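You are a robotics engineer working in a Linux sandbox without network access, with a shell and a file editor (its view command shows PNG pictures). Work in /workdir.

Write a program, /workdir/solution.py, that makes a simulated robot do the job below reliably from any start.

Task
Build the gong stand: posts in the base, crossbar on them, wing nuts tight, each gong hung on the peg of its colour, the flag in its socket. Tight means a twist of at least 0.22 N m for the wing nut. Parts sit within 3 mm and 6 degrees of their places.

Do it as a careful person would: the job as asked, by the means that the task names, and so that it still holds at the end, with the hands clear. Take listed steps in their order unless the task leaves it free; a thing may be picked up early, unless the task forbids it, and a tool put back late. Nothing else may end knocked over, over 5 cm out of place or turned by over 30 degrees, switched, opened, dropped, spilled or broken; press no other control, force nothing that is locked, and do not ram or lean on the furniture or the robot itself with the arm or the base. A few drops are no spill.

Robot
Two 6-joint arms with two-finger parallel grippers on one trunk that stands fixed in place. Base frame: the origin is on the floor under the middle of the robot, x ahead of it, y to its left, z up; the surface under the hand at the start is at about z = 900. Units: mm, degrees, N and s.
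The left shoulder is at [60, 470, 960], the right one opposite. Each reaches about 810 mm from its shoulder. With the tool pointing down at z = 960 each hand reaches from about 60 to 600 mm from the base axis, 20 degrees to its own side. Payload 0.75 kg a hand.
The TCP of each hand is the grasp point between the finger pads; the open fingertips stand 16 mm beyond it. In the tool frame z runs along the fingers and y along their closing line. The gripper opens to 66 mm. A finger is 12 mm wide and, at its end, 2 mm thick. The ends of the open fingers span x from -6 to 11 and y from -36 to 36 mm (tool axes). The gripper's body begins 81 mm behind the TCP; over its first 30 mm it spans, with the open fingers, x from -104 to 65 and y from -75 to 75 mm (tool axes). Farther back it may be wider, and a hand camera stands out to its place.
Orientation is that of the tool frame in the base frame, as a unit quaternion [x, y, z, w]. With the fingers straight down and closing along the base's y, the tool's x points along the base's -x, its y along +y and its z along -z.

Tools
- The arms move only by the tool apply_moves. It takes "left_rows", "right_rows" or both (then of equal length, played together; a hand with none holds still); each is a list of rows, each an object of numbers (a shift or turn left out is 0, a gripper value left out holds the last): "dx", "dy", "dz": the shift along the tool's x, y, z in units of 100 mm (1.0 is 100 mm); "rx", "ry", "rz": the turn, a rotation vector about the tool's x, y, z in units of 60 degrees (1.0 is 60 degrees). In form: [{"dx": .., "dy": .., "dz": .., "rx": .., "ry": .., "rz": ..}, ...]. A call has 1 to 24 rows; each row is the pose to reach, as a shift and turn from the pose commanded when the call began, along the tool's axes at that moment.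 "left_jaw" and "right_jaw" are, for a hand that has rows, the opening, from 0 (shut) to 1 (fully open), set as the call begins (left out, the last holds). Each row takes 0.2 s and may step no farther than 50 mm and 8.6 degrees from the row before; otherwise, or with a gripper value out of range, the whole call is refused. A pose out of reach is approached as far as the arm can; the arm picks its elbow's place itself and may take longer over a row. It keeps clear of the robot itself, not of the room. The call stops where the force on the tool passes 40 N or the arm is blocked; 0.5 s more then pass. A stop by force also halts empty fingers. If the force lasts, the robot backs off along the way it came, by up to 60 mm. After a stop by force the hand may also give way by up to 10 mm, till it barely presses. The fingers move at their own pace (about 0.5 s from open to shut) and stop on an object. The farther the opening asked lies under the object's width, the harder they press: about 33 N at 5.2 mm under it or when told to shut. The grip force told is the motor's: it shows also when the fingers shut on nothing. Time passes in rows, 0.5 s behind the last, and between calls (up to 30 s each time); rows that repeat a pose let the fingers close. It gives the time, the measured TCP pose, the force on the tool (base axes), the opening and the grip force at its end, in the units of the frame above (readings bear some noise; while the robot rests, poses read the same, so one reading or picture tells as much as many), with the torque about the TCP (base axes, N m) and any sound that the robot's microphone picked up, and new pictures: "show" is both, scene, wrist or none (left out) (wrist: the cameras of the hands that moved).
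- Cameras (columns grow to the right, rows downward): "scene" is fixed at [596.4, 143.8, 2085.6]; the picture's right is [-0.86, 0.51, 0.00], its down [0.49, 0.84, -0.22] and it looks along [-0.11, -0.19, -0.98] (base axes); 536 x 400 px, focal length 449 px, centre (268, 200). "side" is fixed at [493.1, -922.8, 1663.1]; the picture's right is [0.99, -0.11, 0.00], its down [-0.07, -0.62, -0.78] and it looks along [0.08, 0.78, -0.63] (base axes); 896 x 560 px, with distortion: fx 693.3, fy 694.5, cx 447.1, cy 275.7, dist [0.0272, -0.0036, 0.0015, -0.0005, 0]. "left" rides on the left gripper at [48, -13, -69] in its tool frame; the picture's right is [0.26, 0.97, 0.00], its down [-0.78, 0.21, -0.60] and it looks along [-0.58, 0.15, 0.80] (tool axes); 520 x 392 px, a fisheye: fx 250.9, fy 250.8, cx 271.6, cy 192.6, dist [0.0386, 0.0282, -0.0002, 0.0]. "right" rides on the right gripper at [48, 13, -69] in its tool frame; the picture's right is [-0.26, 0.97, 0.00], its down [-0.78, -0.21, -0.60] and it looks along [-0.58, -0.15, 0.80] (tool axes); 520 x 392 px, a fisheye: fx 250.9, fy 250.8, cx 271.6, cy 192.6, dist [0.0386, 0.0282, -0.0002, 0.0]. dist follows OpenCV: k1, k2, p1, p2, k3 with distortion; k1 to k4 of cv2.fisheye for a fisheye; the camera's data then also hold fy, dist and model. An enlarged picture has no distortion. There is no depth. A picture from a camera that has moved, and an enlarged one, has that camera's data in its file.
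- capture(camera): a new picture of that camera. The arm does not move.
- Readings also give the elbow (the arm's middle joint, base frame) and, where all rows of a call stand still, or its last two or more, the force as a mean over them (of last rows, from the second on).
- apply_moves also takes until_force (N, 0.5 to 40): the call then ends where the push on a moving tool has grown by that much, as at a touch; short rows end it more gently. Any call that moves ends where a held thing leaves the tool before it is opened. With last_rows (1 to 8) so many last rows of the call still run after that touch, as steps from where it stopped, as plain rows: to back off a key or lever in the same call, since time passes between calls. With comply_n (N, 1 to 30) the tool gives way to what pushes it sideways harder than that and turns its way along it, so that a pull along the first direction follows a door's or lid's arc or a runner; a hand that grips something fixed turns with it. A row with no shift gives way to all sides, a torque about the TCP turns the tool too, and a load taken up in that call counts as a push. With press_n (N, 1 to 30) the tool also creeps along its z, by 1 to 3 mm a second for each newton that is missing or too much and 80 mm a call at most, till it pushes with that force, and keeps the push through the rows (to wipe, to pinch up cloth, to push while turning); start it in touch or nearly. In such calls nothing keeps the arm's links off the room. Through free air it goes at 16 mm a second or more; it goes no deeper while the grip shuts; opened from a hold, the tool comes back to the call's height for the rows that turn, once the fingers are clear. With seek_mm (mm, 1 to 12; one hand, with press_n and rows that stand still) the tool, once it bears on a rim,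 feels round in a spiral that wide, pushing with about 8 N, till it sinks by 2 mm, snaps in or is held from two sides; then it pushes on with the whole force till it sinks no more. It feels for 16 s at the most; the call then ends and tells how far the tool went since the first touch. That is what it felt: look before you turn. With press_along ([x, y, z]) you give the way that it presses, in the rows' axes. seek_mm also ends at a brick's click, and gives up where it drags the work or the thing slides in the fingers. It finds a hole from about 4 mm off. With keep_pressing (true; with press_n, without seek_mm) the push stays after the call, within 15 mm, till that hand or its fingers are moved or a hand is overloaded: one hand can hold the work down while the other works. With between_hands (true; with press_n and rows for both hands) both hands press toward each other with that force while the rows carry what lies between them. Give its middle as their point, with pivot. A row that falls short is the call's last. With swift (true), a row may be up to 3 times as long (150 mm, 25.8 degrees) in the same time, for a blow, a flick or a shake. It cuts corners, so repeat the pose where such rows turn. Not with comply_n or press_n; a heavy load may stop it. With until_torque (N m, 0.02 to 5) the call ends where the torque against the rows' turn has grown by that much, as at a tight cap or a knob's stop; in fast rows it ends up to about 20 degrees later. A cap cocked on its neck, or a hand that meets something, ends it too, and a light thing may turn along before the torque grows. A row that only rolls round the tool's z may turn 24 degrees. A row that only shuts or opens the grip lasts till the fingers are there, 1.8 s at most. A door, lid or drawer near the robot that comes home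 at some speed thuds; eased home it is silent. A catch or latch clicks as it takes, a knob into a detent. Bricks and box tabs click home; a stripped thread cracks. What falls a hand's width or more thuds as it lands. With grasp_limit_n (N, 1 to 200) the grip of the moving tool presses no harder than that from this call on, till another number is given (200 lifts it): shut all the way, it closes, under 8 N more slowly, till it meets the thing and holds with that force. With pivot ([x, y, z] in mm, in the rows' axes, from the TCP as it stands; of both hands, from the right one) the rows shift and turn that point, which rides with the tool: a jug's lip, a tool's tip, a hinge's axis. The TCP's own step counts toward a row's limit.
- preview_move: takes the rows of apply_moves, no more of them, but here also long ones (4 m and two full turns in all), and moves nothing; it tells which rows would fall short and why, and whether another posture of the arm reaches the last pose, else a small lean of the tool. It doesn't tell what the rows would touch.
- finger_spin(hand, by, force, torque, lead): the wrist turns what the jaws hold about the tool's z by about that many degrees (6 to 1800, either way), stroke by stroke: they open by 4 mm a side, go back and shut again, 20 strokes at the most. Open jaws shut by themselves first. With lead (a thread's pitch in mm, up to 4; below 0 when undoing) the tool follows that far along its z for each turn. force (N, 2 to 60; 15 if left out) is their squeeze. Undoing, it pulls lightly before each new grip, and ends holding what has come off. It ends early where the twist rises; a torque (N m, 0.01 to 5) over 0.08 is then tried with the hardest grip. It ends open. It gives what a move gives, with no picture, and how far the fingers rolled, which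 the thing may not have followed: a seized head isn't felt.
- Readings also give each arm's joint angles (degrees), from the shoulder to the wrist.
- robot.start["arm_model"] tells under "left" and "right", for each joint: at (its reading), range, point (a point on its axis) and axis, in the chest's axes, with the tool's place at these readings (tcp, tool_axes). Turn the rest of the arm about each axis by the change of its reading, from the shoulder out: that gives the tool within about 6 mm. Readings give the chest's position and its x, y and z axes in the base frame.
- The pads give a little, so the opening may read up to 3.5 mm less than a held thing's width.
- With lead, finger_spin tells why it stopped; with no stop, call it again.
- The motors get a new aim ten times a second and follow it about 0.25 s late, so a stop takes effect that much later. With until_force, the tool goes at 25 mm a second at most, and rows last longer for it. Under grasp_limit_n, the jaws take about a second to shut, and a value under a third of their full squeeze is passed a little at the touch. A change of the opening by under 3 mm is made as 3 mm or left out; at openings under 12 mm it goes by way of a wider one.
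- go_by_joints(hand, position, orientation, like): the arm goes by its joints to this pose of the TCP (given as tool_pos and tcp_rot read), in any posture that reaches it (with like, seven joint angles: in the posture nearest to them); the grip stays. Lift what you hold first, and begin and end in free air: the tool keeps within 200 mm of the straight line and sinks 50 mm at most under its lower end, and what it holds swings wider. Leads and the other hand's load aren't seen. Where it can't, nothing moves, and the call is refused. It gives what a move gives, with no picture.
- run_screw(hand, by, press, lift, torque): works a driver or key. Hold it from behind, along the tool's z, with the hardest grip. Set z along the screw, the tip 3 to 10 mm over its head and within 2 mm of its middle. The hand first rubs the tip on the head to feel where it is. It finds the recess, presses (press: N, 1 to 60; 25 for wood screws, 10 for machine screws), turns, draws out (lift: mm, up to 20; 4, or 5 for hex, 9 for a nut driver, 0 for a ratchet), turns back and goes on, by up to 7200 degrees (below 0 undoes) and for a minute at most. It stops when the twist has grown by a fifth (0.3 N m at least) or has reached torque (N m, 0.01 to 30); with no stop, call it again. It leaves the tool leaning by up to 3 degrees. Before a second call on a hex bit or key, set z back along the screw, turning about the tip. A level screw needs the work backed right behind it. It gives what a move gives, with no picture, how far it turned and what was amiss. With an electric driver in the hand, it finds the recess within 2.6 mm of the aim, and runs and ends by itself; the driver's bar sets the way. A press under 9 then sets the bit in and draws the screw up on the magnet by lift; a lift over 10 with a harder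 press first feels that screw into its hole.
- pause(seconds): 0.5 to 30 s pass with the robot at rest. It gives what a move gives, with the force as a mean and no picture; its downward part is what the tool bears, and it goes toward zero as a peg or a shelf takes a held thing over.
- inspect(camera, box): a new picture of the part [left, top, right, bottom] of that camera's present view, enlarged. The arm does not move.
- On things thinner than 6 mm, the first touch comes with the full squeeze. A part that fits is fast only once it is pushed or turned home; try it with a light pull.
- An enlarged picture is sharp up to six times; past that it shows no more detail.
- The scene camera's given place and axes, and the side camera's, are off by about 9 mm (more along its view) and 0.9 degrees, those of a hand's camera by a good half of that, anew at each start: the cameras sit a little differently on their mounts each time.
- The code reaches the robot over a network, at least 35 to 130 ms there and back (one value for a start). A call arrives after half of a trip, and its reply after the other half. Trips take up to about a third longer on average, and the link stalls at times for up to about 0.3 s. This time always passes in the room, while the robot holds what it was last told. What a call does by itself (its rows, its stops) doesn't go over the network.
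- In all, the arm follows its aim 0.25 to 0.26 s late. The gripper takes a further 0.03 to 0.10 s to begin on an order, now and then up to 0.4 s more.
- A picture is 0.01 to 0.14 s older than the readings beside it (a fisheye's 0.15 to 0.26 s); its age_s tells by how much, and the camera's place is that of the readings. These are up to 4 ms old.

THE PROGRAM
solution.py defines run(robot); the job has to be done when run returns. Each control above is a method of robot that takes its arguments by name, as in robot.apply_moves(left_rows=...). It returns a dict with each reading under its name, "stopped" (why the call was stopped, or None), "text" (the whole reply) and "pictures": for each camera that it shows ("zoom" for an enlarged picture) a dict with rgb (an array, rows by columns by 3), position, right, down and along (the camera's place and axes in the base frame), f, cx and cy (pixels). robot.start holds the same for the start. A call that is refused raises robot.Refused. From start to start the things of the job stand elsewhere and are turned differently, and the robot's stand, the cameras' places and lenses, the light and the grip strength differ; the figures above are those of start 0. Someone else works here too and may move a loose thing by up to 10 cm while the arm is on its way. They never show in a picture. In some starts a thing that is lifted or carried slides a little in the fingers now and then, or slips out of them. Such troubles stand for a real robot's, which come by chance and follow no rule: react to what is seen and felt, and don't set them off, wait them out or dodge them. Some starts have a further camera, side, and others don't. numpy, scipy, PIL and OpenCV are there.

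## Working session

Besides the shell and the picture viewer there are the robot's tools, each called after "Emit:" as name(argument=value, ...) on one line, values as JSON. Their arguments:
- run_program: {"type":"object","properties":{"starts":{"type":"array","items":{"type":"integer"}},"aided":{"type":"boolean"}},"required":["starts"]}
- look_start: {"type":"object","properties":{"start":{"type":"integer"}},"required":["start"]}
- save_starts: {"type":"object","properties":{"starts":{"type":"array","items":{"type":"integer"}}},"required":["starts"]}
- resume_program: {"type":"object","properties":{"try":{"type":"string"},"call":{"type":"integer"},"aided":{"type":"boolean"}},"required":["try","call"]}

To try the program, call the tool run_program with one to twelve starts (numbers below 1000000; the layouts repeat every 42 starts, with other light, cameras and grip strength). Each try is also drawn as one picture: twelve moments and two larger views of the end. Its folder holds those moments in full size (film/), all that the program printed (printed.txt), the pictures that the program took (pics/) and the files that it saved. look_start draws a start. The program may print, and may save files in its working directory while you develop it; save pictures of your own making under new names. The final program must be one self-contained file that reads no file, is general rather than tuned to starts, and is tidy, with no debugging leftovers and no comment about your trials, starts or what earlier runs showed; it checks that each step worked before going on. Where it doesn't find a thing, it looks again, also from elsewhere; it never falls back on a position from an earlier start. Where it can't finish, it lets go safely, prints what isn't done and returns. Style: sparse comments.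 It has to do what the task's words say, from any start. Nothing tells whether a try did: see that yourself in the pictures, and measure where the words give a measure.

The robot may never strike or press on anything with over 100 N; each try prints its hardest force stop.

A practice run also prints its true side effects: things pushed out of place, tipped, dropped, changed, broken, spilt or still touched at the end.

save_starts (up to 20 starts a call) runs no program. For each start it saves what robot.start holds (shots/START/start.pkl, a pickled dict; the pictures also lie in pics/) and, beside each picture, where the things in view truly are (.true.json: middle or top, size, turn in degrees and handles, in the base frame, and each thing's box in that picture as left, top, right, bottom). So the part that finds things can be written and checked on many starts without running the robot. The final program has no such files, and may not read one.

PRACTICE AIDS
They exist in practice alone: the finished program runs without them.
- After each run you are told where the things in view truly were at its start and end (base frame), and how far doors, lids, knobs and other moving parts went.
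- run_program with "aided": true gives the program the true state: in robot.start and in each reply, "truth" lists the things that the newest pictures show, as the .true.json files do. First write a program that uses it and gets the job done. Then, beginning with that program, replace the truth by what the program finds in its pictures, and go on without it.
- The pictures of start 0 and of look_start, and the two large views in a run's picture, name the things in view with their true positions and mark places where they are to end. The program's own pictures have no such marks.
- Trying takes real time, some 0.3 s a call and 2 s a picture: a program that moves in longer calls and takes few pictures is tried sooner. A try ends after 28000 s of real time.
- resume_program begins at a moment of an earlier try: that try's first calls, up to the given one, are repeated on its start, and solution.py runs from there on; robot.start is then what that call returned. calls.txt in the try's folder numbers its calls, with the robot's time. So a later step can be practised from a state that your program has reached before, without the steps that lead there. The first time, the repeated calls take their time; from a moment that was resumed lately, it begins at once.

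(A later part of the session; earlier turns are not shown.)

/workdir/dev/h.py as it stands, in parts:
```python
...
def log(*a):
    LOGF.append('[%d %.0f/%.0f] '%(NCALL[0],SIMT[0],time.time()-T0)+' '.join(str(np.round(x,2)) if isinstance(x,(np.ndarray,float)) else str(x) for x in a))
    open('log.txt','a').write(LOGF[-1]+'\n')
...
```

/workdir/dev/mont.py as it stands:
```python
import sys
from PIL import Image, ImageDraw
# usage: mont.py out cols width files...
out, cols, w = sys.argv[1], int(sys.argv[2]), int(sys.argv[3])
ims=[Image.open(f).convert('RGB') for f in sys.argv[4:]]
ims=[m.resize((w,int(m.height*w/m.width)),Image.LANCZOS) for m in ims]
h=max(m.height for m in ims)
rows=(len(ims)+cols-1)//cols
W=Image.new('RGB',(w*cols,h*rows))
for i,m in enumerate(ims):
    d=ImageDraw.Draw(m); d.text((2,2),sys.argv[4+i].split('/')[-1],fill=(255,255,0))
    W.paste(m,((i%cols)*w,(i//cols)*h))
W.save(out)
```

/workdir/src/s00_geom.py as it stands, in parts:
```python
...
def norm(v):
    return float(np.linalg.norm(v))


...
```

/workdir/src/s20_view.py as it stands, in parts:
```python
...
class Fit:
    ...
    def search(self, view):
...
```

```bash
cd /workdir/runs/027_start3; awk -F'[][ ]' '$2>=196 && $2<=250' log.txt | cut -c1-170 | head -70
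```

```text
[196 368/592]   fit scene crossbar q 0.39 sup 201 [-4.5 -0.3 -0.8 -0.3  0.3  1.6] sd [1.6 1.5 2.  1.1 1.1 1.1]
[197 368/594]   fit right crossbar q 0.39 sup 181 [-0.8 -2.5 -7.6  0.1 -0.2 -1.7] sd [1.6 1.5 1.6 1.1 1.1 1.1]
[206 380/607] seat hover (28.5,) [ 0.2  0.3 30.1  0.8  0.3 30.1] [-2.2  2.8  0.3]
[208 382/610]   fit left post q 0.36 sup 13 [ 0.2  0.4  0.7 -0.4 -0.7 -0.1] sd [1.9 2.1 1.7 1.3 1.1 1.3]
[208 382/610]   fit left crossbar q 0.67 sup 89 [-0.4 -0.6 -1.1 -1.5 -0.1 -0.2] sd [1.5 1.2 1.2 1.2 1.2 1.6]
[209 382/611]   fit scene post q 0.90 sup 20 [-0.   0.5  0.1 -0.3  0.   0.1] sd [1.3 1.4 1.9 1.2 1.1 1.2]
[209 382/612]   fit scene crossbar q 0.40 sup 122 [-5.9  2.   0.3  0.2  0.3  1.4] sd [1.6 1.5 2.  1.1 1.2 1.1]
[210 382/613]   fit right post q 0.83 sup 15 [ 0.3 -0.2  0.   0.   0.  -0.1] sd [1.2 1.2 1.8 1.1 1.1 1.2]
[210 382/614]   fit right crossbar q 0.27 sup 68 [-0.  -0.1 -0.4  0.3  0.2 -0.9] sd [1.6 1.5 1.7 1.1 1.2 1.1]
[211 382/615]   fit scene post q 0.95 sup 17 [-0.1  0.3  0.  -0.1 -0.1  0.1] sd [1.3 1.4 1.9 1.2 1.1 1.3]
[211 382/615]   fit scene crossbar q 0.38 sup 133 [-3.3 -0.  -0.2 -0.1  0.3  1.5] sd [1.8 1.5 2.2 1.1 1.2 1.1]
[212 382/617]   fit right post q 0.65 sup 75 [-0.6 -0.8 -0.4  0.6 -1.2  0.1] sd [1.2 1.1 1.1 1.1 1.1 1.2]
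[212 382/618]   fit right crossbar q 0.25 sup 53 [1.1 0.6 2.8 1.3 1.  0.4] sd [2.  1.5 1.9 1.1 1.2 1.1]
[213 382/620]   fit left crossbar q 0.63 sup 165 [ 0.2  0.2  0.2 -0.1 -0.2 -0.1] sd [1.  1.1 1.  1.  1.1 1. ]
[214 382/623]   fit scene crossbar q 0.39 sup 199 [-4.7 -0.4  0.1 -0.1  0.1  1.6] sd [1.6 1.5 2.  1.1 1.1 1.1]
[215 382/625]   fit right crossbar q 0.29 sup 130 [ 1.1 -0.9 -1.4  0.1  0.3 -0.7] sd [1.7 1.5 1.7 1.1 1.1 1.1]
[215 382/625] seat touched  [ 0.4 -0.2 27.9 -0.6 -0.2 33.8] [ 0.4 -1.5  7.5]
[224 394/639] seat hover (28.5,) [ 0.  -0.  29.8 -0.1 -0.  30.6] [ 1.6 -3.   5.5]
[227 398/647]   fit left post q 0.40 sup 13 [ 0.4  0.6  1.9 -0.3 -0.5 -0.1] sd [1.9 2.1 1.8 1.3 1.2 1.3]
[227 398/647]   fit left crossbar q 0.65 sup 89 [-0.7 -0.7 -0.  -0.5  0.3  0.1] sd [1.5 1.2 1.2 1.2 1.2 1.6]
[228 398/649]   fit scene post q 0.92 sup 22 [-0.5  0.3  0.1 -0.1 -0.3  0.2] sd [1.3 1.5 1.9 1.2 1.1 1.2]
[228 398/649]   fit scene crossbar q 0.45 sup 125 [-5.8 -2.5 -0.5  0.   0.3  1.4] sd [1.6 1.6 2.  1.1 1.2 1.1]
[229 398/652]   fit right post q 0.83 sup 18 [ 0.1 -0.  -0.  -0.  -0.   0.1] sd [1.2 1.2 1.8 1.1 1.1 1.2]
[229 398/652]   fit right crossbar q 0.40 sup 107 [ 0.2 -2.1 -6.6 -0.8  1.8 -1.3] sd [1.7 1.6 1.7 1.1 1.2 1.1]
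[230 398/654]   fit scene post q 0.88 sup 15 [-0.1  0.6  0.  -0.4 -0.1  0.2] sd [1.3 1.4 1.9 1.2 1.1 1.3]
[230 398/654]   fit scene crossbar q 0.37 sup 129 [-3.3 -0.1 -0.4 -0.4  0.4  1.4] sd [1.8 1.6 2.2 1.1 1.2 1.1]
[231 398/657]   fit right post q 0.64 sup 74 [-0.4  0.1 -0.1 -0.7  0.4  0.3] sd [1.2 1.1 1.1 1.1 1.1 1.2]
[231 398/657]   fit right crossbar q 0.25 sup 56 [-0.5 -0.3 -0.8  0.  -0.4 -0.8] sd [2.1 1.6 1.9 1.1 1.2 1.1]
[232 398/660]   fit left crossbar q 0.62 sup 159 [ 0.1  0.2  0.3 -0.1 -0.1 -0. ] sd [1.  1.1 1.  1.  1.1 1. ]
[233 398/662]   fit scene crossbar q 0.41 sup 209 [-4.5 -0.1 -0.5 -0.4  0.3  1.5] sd [1.7 1.5 2.1 1.1 1.1 1.1]
[234 398/664]   fit right crossbar q 0.26 sup 117 [-0.9 -0.6 -0.2 -0.2 -1.7 -0.5] sd [1.8 1.5 1.7 1.1 1.1 1.1]
[234 398/664] seat touched  [-1.3  0.3 28.1 -0.6  0.3 33.6] [ 1.8 -3.3  5.3]
[243 411/678] seat hover (28.5,) [-0.2  0.1 30.  -0.3  0.1 30.5] [-1.3  1.7  7.1]
[246 415/685]   fit left post q 0.50 sup 10 [ 0.3  0.  -0.  -0.5 -0.7 -0.1] sd [2.  2.2 1.8 1.3 1.2 1.3]
[246 415/686]   fit left crossbar q 0.67 sup 92 [-0.8 -0.9  0.1 -0.7  0.9  0.2] sd [1.6 1.2 1.2 1.2 1.2 1.6]
[247 415/687]   fit scene post q 0.92 sup 21 [-0.  -0.   0.   0.2 -0.1  0. ] sd [1.3 1.4 1.9 1.2 1.1 1.2]
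[247 415/688]   fit scene crossbar q 0.42 sup 128 [-6.1  1.7  0.2  0.1  0.3  1.3] sd [1.6 1.6 2.  1.1 1.2 1.1]
[248 415/690]   fit right post q 0.82 sup 15 [ 0.3 -0.1  0.   0.   0.   0.1] sd [1.2 1.3 1.8 1.1 1.1 1.2]
[248 415/690]   fit right crossbar q 0.41 sup 101 [-0.4 -1.7 -7.   0.4  0.5 -0. ] sd [1.7 1.6 1.7 1.1 1.2 1.1]
[249 415/691]   fit scene post q 0.94 sup 15 [ 0.1 -0.3  0.   0.3 -0.   0.1] sd [1.3 1.4 1.9 1.2 1.1 1.3]
[249 415/692]   fit scene crossbar q 0.37 sup 131 [-3.7 -0.3 -0.3 -0.5  0.4  1.4] sd [1.8 1.6 2.2 1.1 1.2 1.1]
[250 415/694]   fit right post q 0.64 sup 75 [-0.7 -0.4 -0.   0.6 -1.1  0.4] sd [1.2 1.2 1.1 1.1 1.1 1.2]
[250 415/694]   fit right crossbar q 0.25 sup 55 [-0.7  0.1 -1.3  0.4 -0.5 -0.1] sd [2.1 1.6 1.9 1.1 1.2 1.1]
```

```bash
cd /workdir/runs/027_start3; awk -F'[][ ]' '$2>=161 && $2<=182' log.txt | cut -c1-170; python3 /workdir/dev/mont.py /workdir/pics/m.png 3 520 f0175*crossbar* f0177*crossbar* f0213*crossbar* f0214*crossbar* f0215*crossbar* f0208*crossbar*
```

```text
[161 315/495]   fit right crossbar q 0.79 sup 246 [-0.   0.2  0.1 -0.1 -0.5 -0. ] sd [1.5 2.2 2.8 4.2 2.4 2.2]
[161 315/495] plan 0.0s crossbar ('right', 0.0, array([-0., -0., -1.]), array([13.,  0., 17.])) ('left', 7.8, array([0., 1., 0.]), array([-38., -10.,   7.]))
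[164 327/513]   fit right crossbar q 0.81 sup 252 [ 0.1 -0.   0.2 -0.  -0.3 -0.4] sd [1.2 2.3 2.4 3.6 1.7 1.5]
[168 337/526]   fit left crossbar q 0.72 sup 241 [ 4.9  5.4  5.8 -0.6  0.8 -1.1] sd [2.4 2.4 2.4 2.1 2.1 2.1]
[170 339/530]   fit left crossbar q 0.68 sup 181 [ 0.8 -1.8  1.2  0.  -0.1 -0.3] sd [1.2 1.1 1.1 1.1 1.2 1.3]
[172 342/534] closed left crossbar 11.5 14
[175 346/540]   fit left crossbar q 0.65 sup 160 [ 0.1  0.4  0.8 -0.4 -0.4  0.2] sd [2.4 1.8 2.2 2.4 3.6 3.1]
[175 346/540] pass_to 44.5s left  crossbar
[175 346/540] plan 0.0s crossbar ('left', 0.0, array([ 0.,  1., -0.]), array([-37.,  -9.,   7.])) ('left', 3.2, array([ 0.,  1., -0.]), array([-37.,  -9.,   7.]))
[179 359/557]   fit left crossbar q 0.63 sup 157 [0.2 0.1 0.  0.4 0.1 0. ] sd [2.2 2.4 1.  1.2 1.4 3.8]
[180 363/563] seat watch  [ 1.8 -0.1 62.8  0.7 -0.1 60.2] [-1.4  2.1 -3.1]
[181 363/565]   fit left crossbar q 0.67 sup 73 [-0.6 -0.7 -0.2 -0.4  0.3  0. ] sd [1.1 1.  1.1 1.  1.2 1.1]
[182 363/566]   fit scene post q 0.88 sup 19 [-2.1  0.4  0.8 -0.2 -0.4  0.5] sd [2.4 2.  2.3 1.5 1.3 1.5]
[182 363/566]   fit scene crossbar q 0.40 sup 121 [-4.5  0.2  0.3 -0.2  0.5  1.7] sd [1.7 1.6 2.  1.1 1.2 1.1]Traceback (most recent call last):
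  File "/workdir/dev/mont.py", line 5, in <module>
    ims=[Image.open(f).convert('RGB') for f in sys.argv[4:]]
         ~~~~~~~~~~^^^
    fp = builtins.open(filename, "rb")
FileNotFoundError: [Errno 2] No such file or directory: 'f0177*crossbar*'
```

```bash
cd /workdir/runs/027_start3; python3 /workdir/dev/mont.py /workdir/pics/m.png 3 520 f0168*crossbar* f0170*crossbar* f0175*crossbar* f0213*crossbar* f0214*crossbar* f0215*crossbar*
```

```text
(no output)
```

View /workdir/pics/m.png

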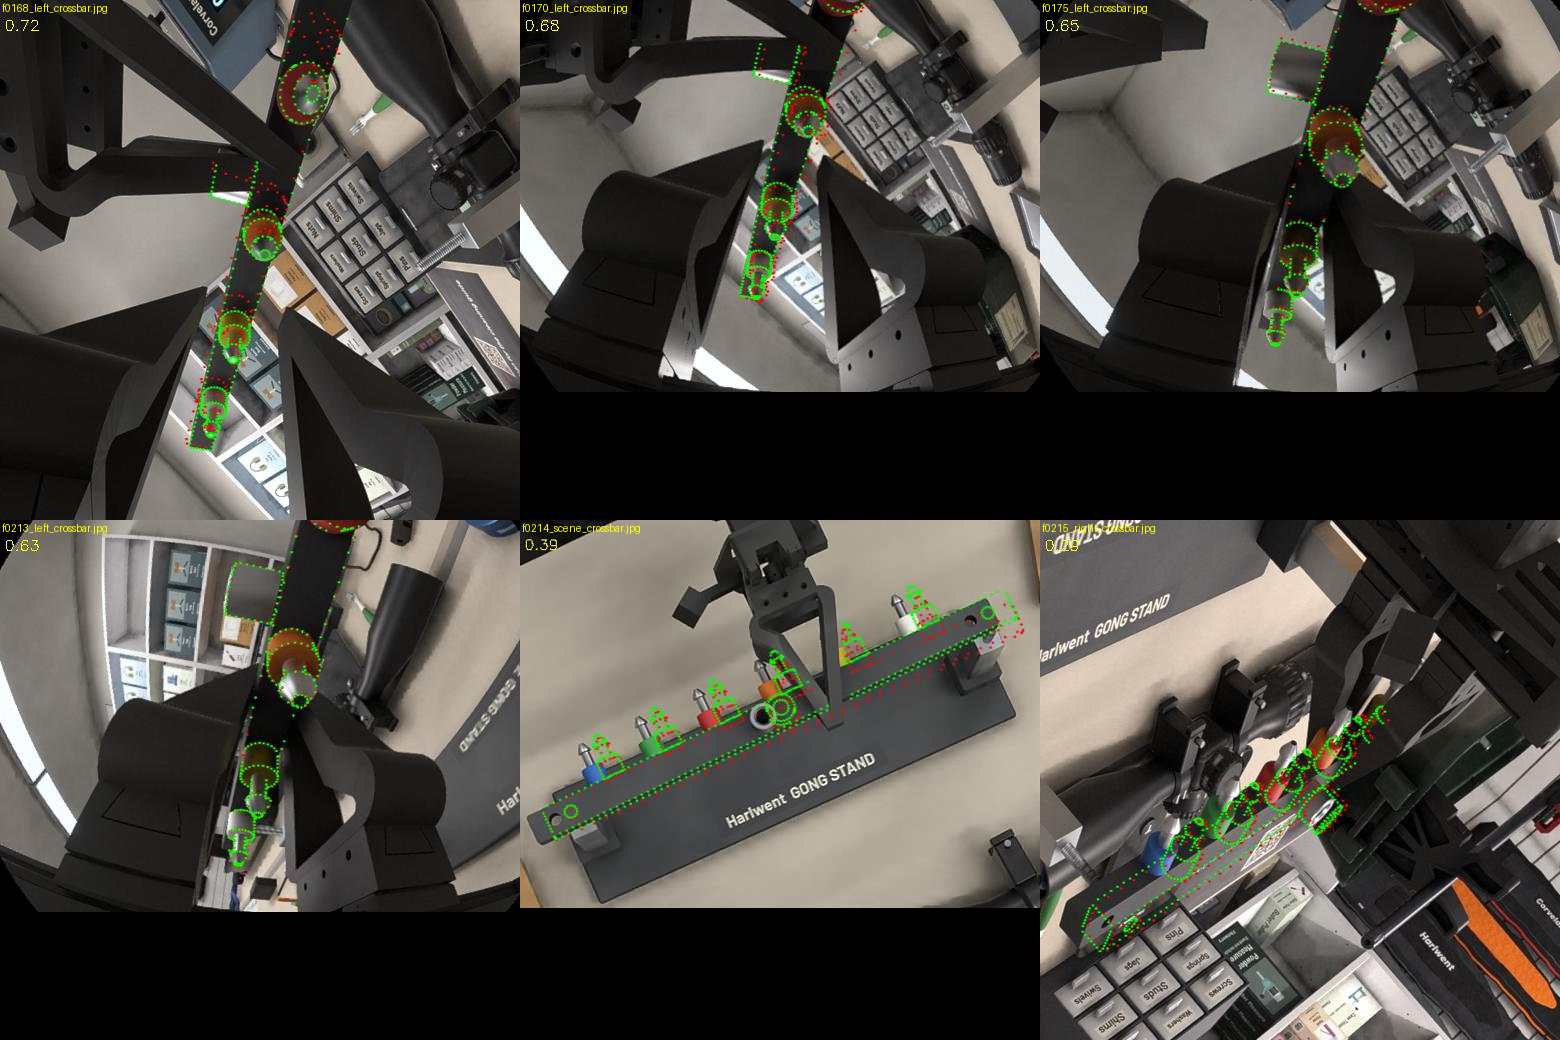

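```bash
cd /workdir/runs/027_start3; awk -F'[][ ]' '$2>=20 && $2<=147' log.txt | grep -E "fit left|calibrate|plan|closed|STEP" | cut -c1-150 | head -90
```

```text
[26 35/159]   fit left fingers q 0.76 sup 48 [ 1.4  3.6  5.7  0.1 -0.  -0.2] sd [6.9 6.4 6.4 0.5 0.5 0.5]
[27 35/160]   fit left base q 0.57 sup 112 [ 11.9 -11.1  23.4  -3.9   2.5   4. ] sd [31.9 22.5 28.1  3.4  3.8  3.5]
[27 35/162]   fit left crossbar q 0.70 sup 117 [ 5.5 -3.6 -1.3 -0.   0.3 -0.8] sd [1.7 2.6 2.7 1.1 1.3 1.1]
[27 35/162]   fit left gong_holder q 0.71 sup 99 [ 5.5 -8.1 -4.1 -0.9  0.6 -1.1] sd [3.  2.5 3.6 1.1 1.2 1.1]
[27 35/162]   fit left post_holder q 0.83 sup 17 [ 0.9  0.3 -0.6 -0.1  0.3  0.1] sd [2.  1.8 1.7 1.  1.1 1.1]
[30 43/182]   fit left fingers q 0.48 sup 31 [-0.1  0.1  0.1  0.1 -0.1  0. ] sd [0.6 0.6 0.6 0.4 0.4 0.4]
[31 43/184]   fit left base q 0.81 sup 124 [22.8 13.9 -3.   0.9  1.   2.1] sd [13.8 10.2  9.8  1.6  1.3  1.9]
[31 43/185]   fit left crossbar q 0.70 sup 175 [ 1.7 -7.9 -4.3  0.3 -0.3  0.7] sd [1.6 3.1 1.8 1.1 1.8 1.1]
[31 43/185]   fit left post_holder q 0.90 sup 26 [ 0.2 -0.2  0.1 -0.   0.1  0.2] sd [1.6 1.6 1.6 1.  1.1 1.1]
[34 54/192]   fit left gong_holder q 0.77 sup 72 [-6.7 -0.3 -6.6 -0.6  1.1 -0.6] sd [3.3 3.4 3.5 1.5 1.5 1.2]
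[37 62/198]   fit left base q 0.75 sup 159 [-4.9 -4.1 -1.9  0.5  2.  -0.6] sd [3.5 1.7 2.3 1.  1.1 1.1]
[37 62/199]   fit left crossbar q 0.74 sup 106 [-1.2 -0.  -1.1  0.2  0.  -0.3] sd [2.1 2.  1.9 1.1 1.6 1. ]
[37 62/199]   fit left gong_holder q 0.73 sup 39 [ 1.  -2.  -1.1  0.4  1.4 -0.2] sd [1.4 1.4 1.6 1.2 1.2 1. ]
[37 62/199]   fit left post_holder q 0.87 sup 15 [-0.5  0.  -0.9  0.1  0.2 -0. ] sd [1.4 1.5 1.5 1.  1.1 1. ]
[40 74/207]   fit left base q 0.75 sup 179 [-3.  -6.2 -1.9 -0.4 -1.2 -0.5] sd [2.1 2.1 2.1 1.1 1.3 1.1]
[40 74/207]   fit left crossbar q 0.76 sup 165 [-1.5 -2.  -0.9  0.1 -0.4 -0.1] sd [1.8 1.9 1.9 1.1 1.5 1. ]
[40 74/207]   fit left gong_holder q 0.75 sup 36 [ 3.4 -4.5 -3.9 -0.3 -1.6  0.2] sd [1.3 1.3 1.7 1.1 1.1 1. ]
[40 74/207]   fit left post_holder q 0.70 sup 13 [ 0.8 -0.1  0.7  0.1 -0.3  0.2] sd [1.4 1.5 1.5 1.  1.1 1. ]
[43 81/214]   fit left base q 0.72 sup 177 [-1.4  2.4 -6.1 -0.3 -0.  -0.8] sd [1.9 1.8 2.  1.1 1.3 1.1]
[43 81/214]   fit left crossbar q 0.68 sup 90 [-0.9  0.8 -0.1 -0.7  0.7 -0.7] sd [1.3 1.5 1.5 1.  1.4 1. ]
[43 81/214]   fit left gong_holder q 0.87 sup 84 [-0.5  1.9 -7.7 -0.3  1.4 -0.2] sd [1.6 1.2 3.2 1.9 2.  1.1]
[43 81/214]   fit left post_holder q 0.83 sup 23 [-1.1 -0.4  0.4  0.  -0.  -0.1] sd [1.2 1.5 1.4 1.  1.1 1. ]
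[43 81/214] calibrate 63.4s left 
[67 155/278] calibrate 51.7s right 
[71 166/302] plan 2.5s post ('right', 5.2, array([ 0.,  1., -0.]), array([ 0., -9., 90.])) ('right', 7.9, array([ 0.,  1., -0.]), array([ 0., -9., 90.
[82 193/323] closed right post 15.2 16
[84 195/329] plan 1.6s post ('right', 0.0, array([0., 1., 0.]), array([ 0., -8., 90.])) ('right', 6.7, array([0., 1., 0.]), array([ 0., -8., 90.]))
[90 213/353]   fit left base q 0.64 sup 141 [ 5.  -1.8  2.2 -0.9 -1.2 -0.6] sd [1.5 1.4 1.6 1.  1.1 1. ]
[90 213/353]   fit left post q 0.71 sup 23 [ 3.3  1.   3.1  0.1 -0.4 -0.2] sd [1.8 2.4 2.2 1.7 1.1 1.9]
[94 216/358]   fit left base q 0.64 sup 117 [ 2.8 -0.7 -1.7 -0.3 -0.3 -1. ] sd [1.5 1.2 1.2 1.2 1.1 1.2]
[94 216/358]   fit left post q 0.84 sup 45 [ 1.8 -0.6 -0.4  0.4 -0.2  0.3] sd [1.4 1.3 1.2 1.2 1.1 1.5]
[100 221/366]   fit left base q 0.61 sup 98 [ 1.8 -0.9 -0.9 -0.2 -0.4 -0.6] sd [1.5 1.3 1.2 1.1 1.1 1.2]
[100 221/366]   fit left post q 0.77 sup 31 [ 1.3 -0.6 -0.3  0.5 -0.4  0.2] sd [1.4 1.4 1.3 1.4 1.1 1.4]
[103 223/372]   fit left base q 0.60 sup 93 [ 2.1 -0.9 -1.1 -0.4  0.4 -0.7] sd [1.3 1.2 1.1 1.1 1.  1.1]
[103 223/373]   fit left post q 0.78 sup 30 [ 0.4 -0.1 -0.1  0.1 -0.2 -0.3] sd [1.2 1.3 1.3 1.5 1.1 1.3]
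[108 228/380]   fit left base q 0.65 sup 151 [ 1.5 -0.4 -1.3  0.1 -0.1  0.2] sd [1.3 1.2 1.1 1.  1.  1.1]
[108 228/380]   fit left post q 0.76 sup 50 [ 0.3  0.4  0.1 -0.   0.   0.2] sd [1.2 1.4 1.4 1.2 1.1 1.6]
[108 228/380] STEP 0 a post in the base done
[108 228/381] plan 1.0s post ('right', 3.0, array([-0.7,  0. , -0.7]), array([10.,  0., 68.])) ('right', 3.0, array([-0.7,  0. , -0.7]), array([10.,  
[120 251/405] closed right post 15.2 16
[122 253/411] plan 1.3s post ('right', 0.0, array([-0.7,  0. , -0.7]), array([ 9., -0., 66.])) ('right', 3.1, array([-0.7,  0. , -0.7]), array([ 9., -
[129 274/443]   fit left base q 0.65 sup 139 [ 0.1 -2.2  6.4 -0.2 -0.3 -0.8] sd [1.9 1.4 2.  1.  1.  1.1]
[129 274/443]   fit left post q 0.66 sup 28 [-1.4 -1.5  4.7  0.  -0.7 -0.9] sd [1.6 1.4 1.8 1.1 1.1 1.3]
[133 277/448]   fit left base q 0.64 sup 136 [ 0.8 -0.1 -0.4 -0.2  0.  -0.3] sd [1.2 1.3 1.1 1.1 1.1 1.4]
[133 277/448]   fit left post q 0.70 sup 40 [ 0.1 -0.8  1.2  0.2 -0.4 -0.9] sd [1.1 1.3 1.1 1.  1.1 1.2]
[138 281/455]   fit left base q 0.58 sup 96 [ 0.5  0.2 -0.6 -0.5 -0.  -1.3] sd [1.2 1.3 1.1 1.1 1.  1.2]
[138 281/455]   fit left post q 0.62 sup 25 [-0.2 -0.5 -0.   0.2 -0.2 -0.7] sd [1.2 1.2 1.1 1.1 1.1 1.2]
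[142 284/462]   fit left base q 0.59 sup 96 [ 0.6  0.2 -0.1 -0.4 -0.  -1. ] sd [1.2 1.3 1.  1.  1.  1.1]
[142 284/462]   fit left post q 0.60 sup 16 [-0.2 -0.4  0.   0.2 -0.2 -0.5] sd [1.2 1.2 1.2 1.1 1.1 1.2]
[147 289/469]   fit left base q 0.63 sup 117 [ 0.4 -0.1  0.   0.  -0.  -0. ] sd [1.2 1.3 1.1 1.  1.  1.1]
[147 289/469]   fit left post q 0.65 sup 55 [ 0.3 -0.6 -0.5 -0.1 -0.1 -0.1] sd [1.3 1.2 1.4 1.1 1.1 1.6]
[147 289/469] STEP 1 a post in the base done
[147 289/469] plan 0.1s crossbar ('right', 0.7, array([ 0.,  0., -1.]), array([12.,  0., 18.])) ('left', 7.8, array([0., 1., 0.]), array([-38., -10., 
```

```bash
cd /workdir/runs/027_start3; awk -F'[][ ]' '$2>=496 && $2<=596' log.txt | grep -v "fit.* post q" | cut -c1-150 | head -60; cd ../027_start10; echo; awk -F'[][ ]' '$2>=219 && $2<=262' log.txt | grep -v "fit.* post q"| cut -c1-150
```

```text
[496 616/1148]   fit right crossbar q 0.64 sup 297 [-0.1  0.  -0.1  0.1  0.3 -0.2] sd [1.1 1.1 1.1 1.  1.2 1. ]
[496 616/1148] seat release  [ 0.7 -0.8 -0.3 -0.9 -0.8  0.5] [ 1.4 -3.4  0.2]
[496 616/1148] STEP 2 the crossbar on the posts done
[496 616/1149] CHECKPOINT 3 call 496
[496 616/1156] plan 7.1s wing nut ('right', 7.9, array([ 0. , -1. , -0.3]), array([ 0.,  8., 25.])) ('right', 4.5, array([ 0. , -1. , -0.3]), array([ 
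[500 635/1169]   fit right wing_nut q 0.81 sup 48 [-0.9  0.6 -1.2  1.6 -0.4  0.7] sd [2.2 2.1 2.2 3.2 3.2 3.3]
[502 636/1171]   fit right wing_nut q 0.78 sup 46 [-0.1  0.  -1.5  0.5 -1.   0.4] sd [1.1 1.  1.3 1.4 1.5 1.3]
[508 644/1178] closed right wing nut 34.4 35
[510 646/1181]   fit right wing_nut q 0.81 sup 63 [ 0.2  0.4 -0.6  2.5  1.8 -2.3] sd [1.2 2.2 2.3 4.3 2.4 2.3]
[510 646/1187] plan 6.1s wing nut ('right', 0.0, array([-0. , -1. , -0.2]), array([ 0., 10., 25.])) ('right', 4.2, array([-0. , -1. , -0.2]), array([ 
[515 672/1217]   fit right wing_nut q 0.82 sup 48 [ 1.5  0.8  0.5  2.5 -3.6 -0.3] sd [2.2 1.5 2.1 2.3 3.7 2.3]
[516 677/1223] seat watch  [ 0.3  4.2 19.6] [-1.1 -3.2 -1.2]
[517 677/1224]   fit right wing_nut q 0.75 sup 43 [ 0.  -0.  -0.   0.1 -0.4 -0.3] sd [1.3 1.1 1.  1.6 2.2 2.1]
[518 677/1226]   fit left wing_nut q 0.48 sup 15 [-2.4 -1.5  1.   0.2 -1.1  1.4] sd [1.5 1.4 1.1 1.5 1.9 2.1]
[521 681/1230] seat hover (12, 1.5) [-0.6  0.4 12.6] [ 1.7  4.3 -0.3]
[522 681/1231]   fit right wing_nut q 0.72 sup 42 [-0.1  0.1  0.   0.8 -0.3 -0.4] sd [1.2 1.1 1.  1.4 1.8 2.1]
[523 681/1232]   fit left wing_nut q 0.40 sup 16 [ 1.7  0.7  1.3 -0.1  0.6 -0.4] sd [1.5 1.4 1.1 1.4 1.7 2. ]
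[529 688/1240] seat hover (8.5,) [-0.5 -0.1  8.1] [0.2 0.6 0.6]
[531 689/1243]   fit right wing_nut q 0.75 sup 49 [-1.  -0.5  0.  -0.7  1.6  0.6] sd [1.2 1.1 1.1 1.6 2.  2.1]
[532 689/1244]   fit left wing_nut q 0.37 sup 14 [ 1.  -0.   1.9  0.2  0.2  0.3] sd [1.5 1.4 1.2 1.4 1.8 2. ]
[532 689/1244] seat touched  [-1.2  1.3  1.7] [-0.9 -2.3  3.7]
[535 693/1249]   fit right wing_nut q 0.40 sup 26 [-0.3 -1.4  3.6  0.5 -1.2  2.6] sd [1.7 2.  1.7 1.9 2.1 4.2]
[536 693/1250]   fit left wing_nut q 0.37 sup 25 [ 0.6 -0.1  1.9 -0.2  1.8 -3.3] sd [1.7 1.9 1.7 1.9 2.2 4.2]
[537 693/1252]   fit right wing_nut q 0.40 sup 26 [ 1.  -1.8  3.7  0.3 -1.   0.7] sd [1.5 1.8 1.7 1.9 2.1 4.2]
[538 693/1253]   fit left wing_nut q 0.36 sup 27 [ 0.4 -0.5  1.9 -0.5  2.2  2.7] sd [1.7 1.9 1.7 1.9 2.2 4.2]
[539 693/1254]   fit right wing_nut q 0.42 sup 25 [-0.4 -0.8 -0.8  3.9  4.  -0.4] sd [3.2 3.3 3.3 4.3 4.4 5.7]
[540 693/1255]   fit left wing_nut q 0.42 sup 34 [ 0.7  0.6  2.3 -1.5  5.4 -4.4] sd [3.3 3.4 3.3 4.3 4.4 5.7]
[541 693/1256]   fit right wing_nut q 0.50 sup 30 [-11.3  11.8   4.3  -6.7  -2.    0.2] sd [6.1 6.2 6.1 8.2 8.2 9. ]
[542 693/1257]   fit left wing_nut q 0.33 sup 24 [-0.7  1.3  0.7 -4.4 -3.8  2.1] sd [6.2 6.2 6.2 8.2 8.2 9. ]
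[542 693/1257] TROUBLE Lost the wing nut is not where it was thought to be look<release<g<start_nut
[546 708/1268]   fit scene base q 0.85 sup 181 [ 0.7 -0.1  1.1 -0.3  0.3  0.3] sd [1.4 1.5 1.4 1.  1.  1.1]
[548 713/1272]   fit left wing_nut q 0.24 sup 18 [-1.9 -1.3 -0.9  1.1 -1.1  1.5] sd [1.9 2.  2.  1.9 2.2 4.2]
[549 713/1273]   fit scene wing_nut q 0.36 sup 15 [ 4.3  1.7  0.1  0.2 -0.3 -0.6] sd [1.7 1.8 2.  1.9 2.2 4.2]
[550 713/1274]   fit left wing_nut q 0.32 sup 22 [ 1.5  3.9 -5.8 -2.  -1.   9.7] sd [3.4 3.5 3.5 4.3 4.4 5.7]
[551 713/1275]   fit scene wing_nut q 0.41 sup 17 [ 5.9  1.8 -0.3 -0.8  1.6  2.8] sd [3.3 3.4 3.4 4.3 4.4 5.7]
[552 713/1276]   fit left wing_nut q 0.29 sup 17 [ -0.3   7.7 -16.3   5.6  -4.5  -1.1] sd [6.2 6.2 6.2 8.2 8.2 9. ]
[553 713/1277]   fit scene wing_nut q 0.40 sup 17 [ 6.2  2.  -0.7 -1.5  3.7  2.3] sd [6.1 6.2 6.2 8.2 8.2 9. ]
[569 713/1294]   fit scene wing_nut q 0.69 sup 39 [ 0.3 -0.2 -0.1 -0.2 -0.3  0.5] sd [2.6 2.6 1.6 1.6 1.5 2.6]
[569 713/1294] locate 17.5s  wing nut
[569 713/1294] refind 37.6s  wing nut
[569 713/1300] plan 6.0s wing nut ('left', 6.5, array([ 0., -1., -0.]), array([ 0., 10., 22.])) ('left', 2.8, array([ 0., -1., -0.]), array([ 0., 10.,
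[573 738/1314]   fit left wing_nut q 0.41 sup 34 [-7.1  5.6 -0.5 -0.2 -1.6  1. ] sd [2.2 2.2 2.3 3.2 3.2 3.3]
[573 738/1314] TROUBLE Lost the wing nut is not where it was thought to be reach_for<pick<bring<fetch<start_nut
[591 747/1339]   fit scene wing_nut q 0.69 sup 39 [ 0.3 -0.2 -0.1 -0.2 -0.2  0.4] sd [2.6 2.6 1.6 1.6 1.5 2.6]
[591 747/1339] locate 18.9s  wing nut
[591 747/1339] refind 25.2s  wing nut
[591 747/1345] plan 6.2s wing nut ('left', 6.7, array([ 0., -1., -0.]), array([ 0., 10., 22.])) ('left', 3.3, array([ 0., -1., -0.]), array([ 0., 10.,
[595 770/1356]   fit left wing_nut q 0.42 sup 36 [-7.5  5.2 -1.6  3.7 -2.8  0.2] sd [2.2 2.2 2.3 3.2 3.2 3.3]
[595 770/1356] TROUBLE Lost the wing nut is not where it was thought to be reach_for<pick<bring<fetch<start_nut

[219 372/624]   fit left crossbar q 0.77 sup 288 [ 0.2 -0.3  0.1 -0.1 -0.1  0. ] sd [1.  1.  1.1 1.  1.1 1. ]
[219 372/624] seat release  [ 0.6  1.   0.4 -0.8  0.9  1. ] [-2.6 -2.  -1.2]
[219 372/624] STEP 2 the crossbar on the posts done
[219 372/624] CHECKPOINT 3 call 219
[219 372/637] plan 12.7s wing nut ('right', 6.2, array([ 0., -1., -0.]), array([ 0., 10., 22.])) ('right', 4.7, array([ 0., -1., -0.]), array([ 0., 10
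[223 390/650]   fit right wing_nut q 0.75 sup 66 [ 0.2  0.6 -2.2 -1.3 -1.   0.9] sd [2.1 2.1 2.2 3.2 3.2 3.2]
[226 393/653]   fit right wing_nut q 0.73 sup 64 [-0.4  0.5 -1.2 -0.6 -0.9  0.4] sd [1.1 1.1 1.3 1.5 1.3 1.3]
[231 400/659] closed right wing nut 34.3 35
[233 402/663]   fit right wing_nut q 0.86 sup 75 [ 0.5 -0.2 -0.4  0.8 -1.  -1.9] sd [2.2 1.2 2.4 2.4 4.2 2.3]
[233 402/679] plan 16.1s wing nut ('right', 0.0, array([-0., -1.,  0.]), array([ 0., 11., 22.])) ('right', 4.6, array([-0., -1.,  0.]), array([ 0., 11
[239 432/716]   fit right wing_nut q 0.80 sup 69 [-0.4  0.1 -0.1  0.6  0.2 -1.9] sd [2.3 1.2 2.1 1.9 3.9 2.2]
[240 436/721] seat watch  [ 1.9 -2.7 25.8] [-0.8 -1.7 -0.3]
[241 436/722]   fit right wing_nut q 0.81 sup 70 [-0.5  0.1 -0.2  0.6 -0.1 -0.1] sd [1.4 1.  1.1 1.4 1.7 2. ]
[242 436/724]   fit left wing_nut q 0.53 sup 16 [-0.5 -1.2  5.1 -0.  -0.5 -0.1] sd [1.5 1.3 1.1 1.3 1.5 1.9]
[243 438/726] seat hover (12, 1.5) [ 0.8  0.3 13.7] [0.1 0.8 0.7]
[244 438/727]   fit right wing_nut q 0.77 sup 67 [ 0.4  0.1  0.1  0.2 -0.3 -0.2] sd [1.2 1.  1.1 1.3 1.4 1.8]
[245 438/729]   fit left wing_nut q 0.25 sup 7 [-1.2 -0.5  0.3 -0.  -0.1  0.1] sd [1.4 1.3 1.1 1.2 1.4 1.8]
[250 444/734] seat hover (8.5,) [-0.2  0.3  8.3] [-1.3 -1.6 -0.4]
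[252 446/737]   fit right wing_nut q 0.81 sup 66 [-0.2 -0.1 -0.3  0.3 -2.6  1.3] sd [1.2 1.  1.1 1.4 1.8 1.9]
[253 446/738]   fit left wing_nut q 0.33 sup 11 [-0.   0.4 -1.   0.2 -0.   0.4] sd [1.4 1.3 1.2 1.3 1.5 1.8]
[253 446/738] seat touched  [0.3 0.6 1. ] [-0.8  0.8  0.5]
[256 450/743]   fit right wing_nut q 0.72 sup 47 [ 1.4 -0.2 -0.9 -0.  -0.3 -2.4] sd [2.5 1.7 1.7 2.  2.5 4.3]
[257 450/745]   fit left wing_nut q 0.60 sup 43 [-0.  -1.5  4.5 -1.7  1.2  0.6] sd [1.5 1.4 1.2 1.5 1.7 3.5]
[257 450/745] TROUBLE Trouble the wing nut didn't stay in its place release<g<start_nut
[257 450/765] plan 20.0s wing nut ('right', 2.4, array([ 0. , -1. , -0.3]), array([ 0.,  8., 25.])) ('right', 2.4, array([ 0. , -1. , -0.3]), array([ 
[260 463/775]   fit right wing_nut q 0.79 sup 47 [-2.   1.5 -4.   1.3  3.5 -0. ] sd [2.2 2.7 2.2 3.3 3.2 3.1]
```

```bash
cd /workdir/runs/; python3 /workdir/dev/mont.py /workdir/pics/m.png 4 390 027_start3/f0531*nut* 027_start3/f0532*nut* 027_start3/f0535*nut* 027_start3/f0536*nut* 027_start3/f0569*nut* 027_start3/f0573*nut* 027_start10/f0252*nut* 027_start10/f0253*nut* 027_start10/f0256*nut* 027_start10/f0257*nut* 027_start10/f0260*nut* 027_start6/f0757*nut*
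```

```text
(no output)
```

View /workdir/pics/m.png

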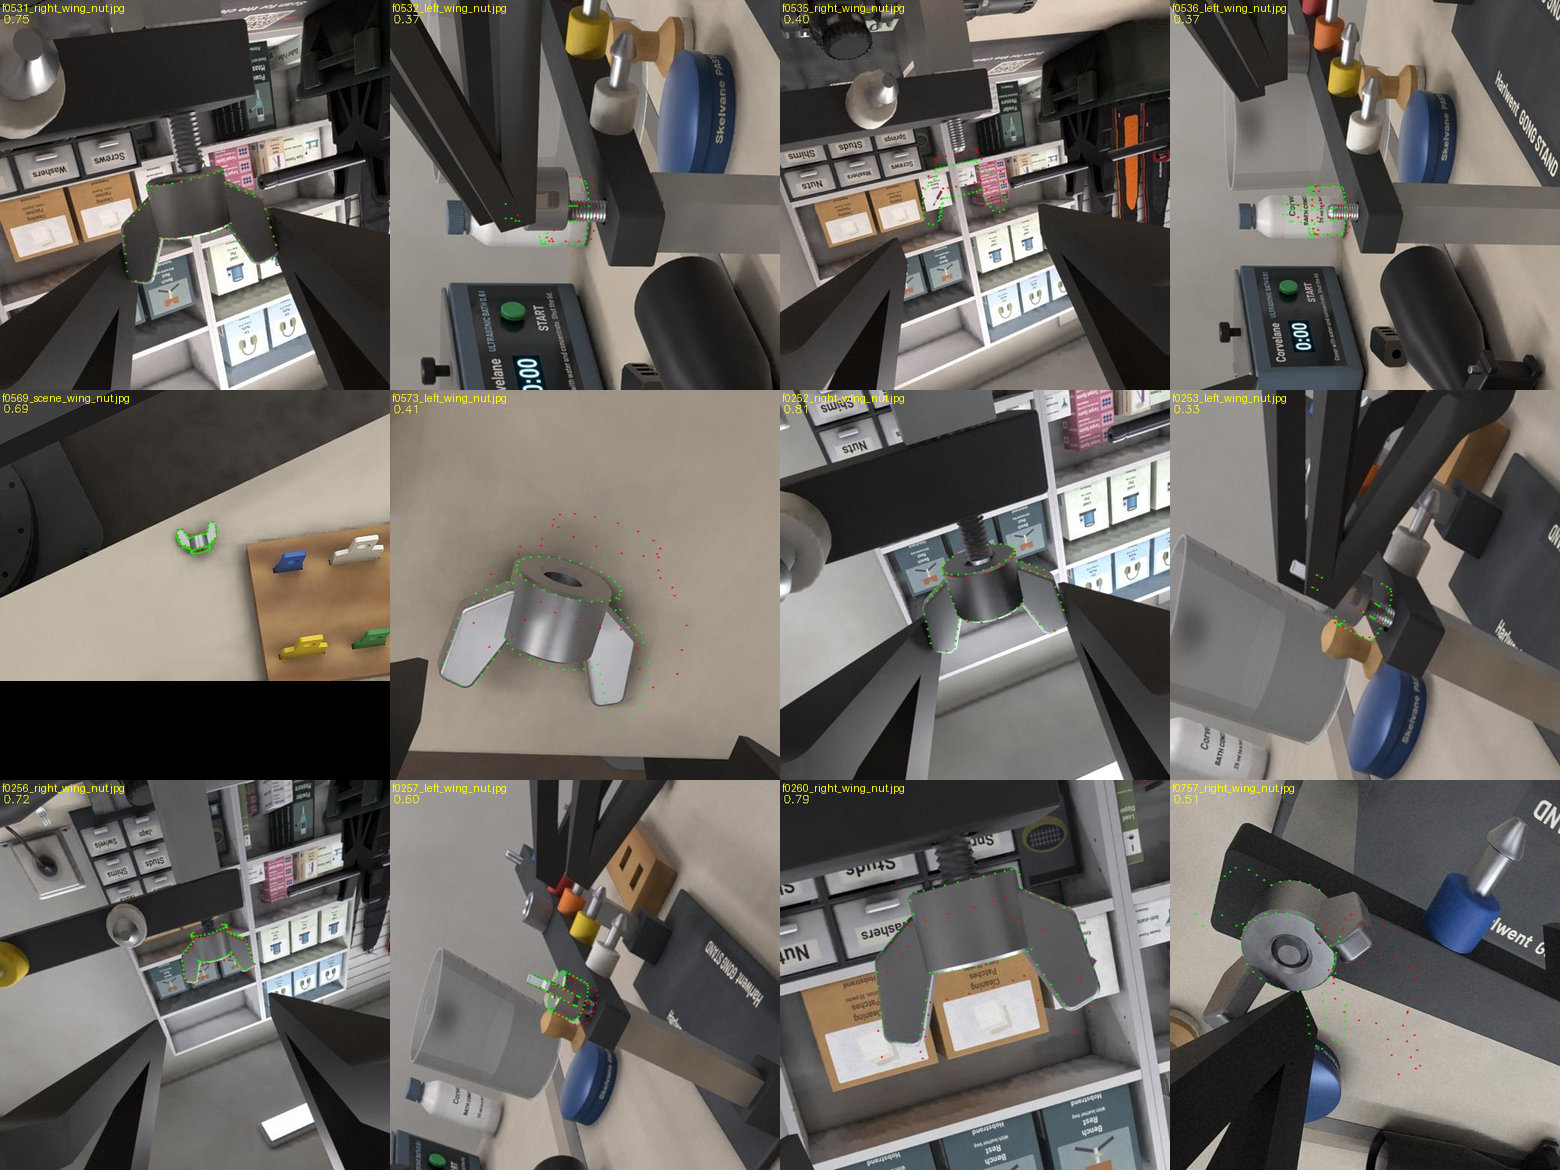

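```bash
cd /workdir/dev; cat > st.py <<'E'
import re,sys,glob,collections,numpy as np
for r in sorted(glob.glob('/workdir/runs/%s*'%sys.argv[1])):
    D=collections.defaultdict(list); cal=0
    for l in open(r+'/log.txt'):
        if 'CHECKPOINT' in l: cal=1
        m=re.search(r'fit (\w+) (\w+) q ([\d.]+) sup (\d+) \[(.*?)\] sd \[(.*?)\]',l)
        if m and cal: D[m[1]].append((float(m[3]),np.linalg.norm(np.array(m[5].split(),float)[:3])))
    print(r[-11:],*['%s n%d bad %.2f d50 %.1f d90 %.1f d98 %.1f |'%(c,len(v),np.mean(np.array(v)[:,0]<.55),*np.percentile([d for q,d in v if q>=.55] or [0],[50,90,98])) for c,v in sorted(D.items())])
E
python3 st.py 027; cd ../runs/027_start3;  python3 /workdir/dev/mont.py /workdir/pics/m.png 3 520 f0027*base* f0031*base* f0037*base* f0040*base* f0043*base* f0026*; ls pics | head -30 | tr '\n' ' '; du -sh /workdir/runs; df -h /workdir | tail -1
```

```text
/027_start0
/027_start1
027_start10 left n189 bad 0.02 d50 0.7 d90 1.8 d98 2.7 | right n200 bad 0.03 d50 0.7 d90 2.1 d98 3.3 | scene n24 bad 0.00 d50 0.6 d90 1.2 d98 1.4 |
027_start11 left n179 bad 0.00 d50 0.8 d90 1.9 d98 3.4 | right n175 bad 0.00 d50 0.9 d90 2.1 d98 3.2 | scene n15 bad 0.00 d50 0.5 d90 1.2 d98 1.3 |
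/027_start2
/027_start3 left n100 bad 0.26 d50 0.8 d90 4.4 d98 7.1 | right n130 bad 0.42 d50 0.8 d90 1.8 d98 5.3 | scene n102 bad 0.51 d50 0.4 d90 2.3 d98 5.4 |
/027_start4 left n193 bad 0.01 d50 0.8 d90 1.9 d98 2.5 | right n171 bad 0.02 d50 0.7 d90 1.9 d98 3.5 | scene n22 bad 0.00 d50 0.4 d90 1.2 d98 5.3 |
/027_start5 left n32 bad 0.03 d50 1.1 d90 3.2 d98 3.8 | right n65 bad 0.05 d50 0.8 d90 2.2 d98 5.1 | scene n28 bad 0.14 d50 0.5 d90 0.7 d98 1.6 |
/027_start6 left n100 bad 0.01 d50 1.0 d90 2.2 d98 2.8 | right n139 bad 0.18 d50 0.9 d90 2.1 d98 3.1 | scene n29 bad 0.10 d50 0.7 d90 2.8 d98 5.1 |
/027_start7 left n166 bad 0.01 d50 0.8 d90 2.2 d98 3.5 | right n153 bad 0.01 d50 0.9 d90 2.4 d98 3.5 | scene n19 bad 0.00 d50 0.5 d90 1.7 d98 3.1 |
000_left.json 000_left.png 000_right.json 000_right.png 000_scene.json 000_scene.png 000_side.json 000_side.png 006_scene.json 006_scene.png 007_zoom.json 007_zoom.png 008_zoom.json 008_zoom.png 009_zoom.json 009_zoom.png 010_zoom.json 010_zoom.png 011_zoom.json 011_zoom.png 012_zoom.json 012_zoom.png 013_zoom.json 013_zoom.png 014_zoom.json 014_zoom.png 015_zoom.json 015_zoom.png 016_zoom.json 016_zoom.png 3.9G	/workdir/runs
/dev/vda        252G  5.9G   76G   8% /
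```

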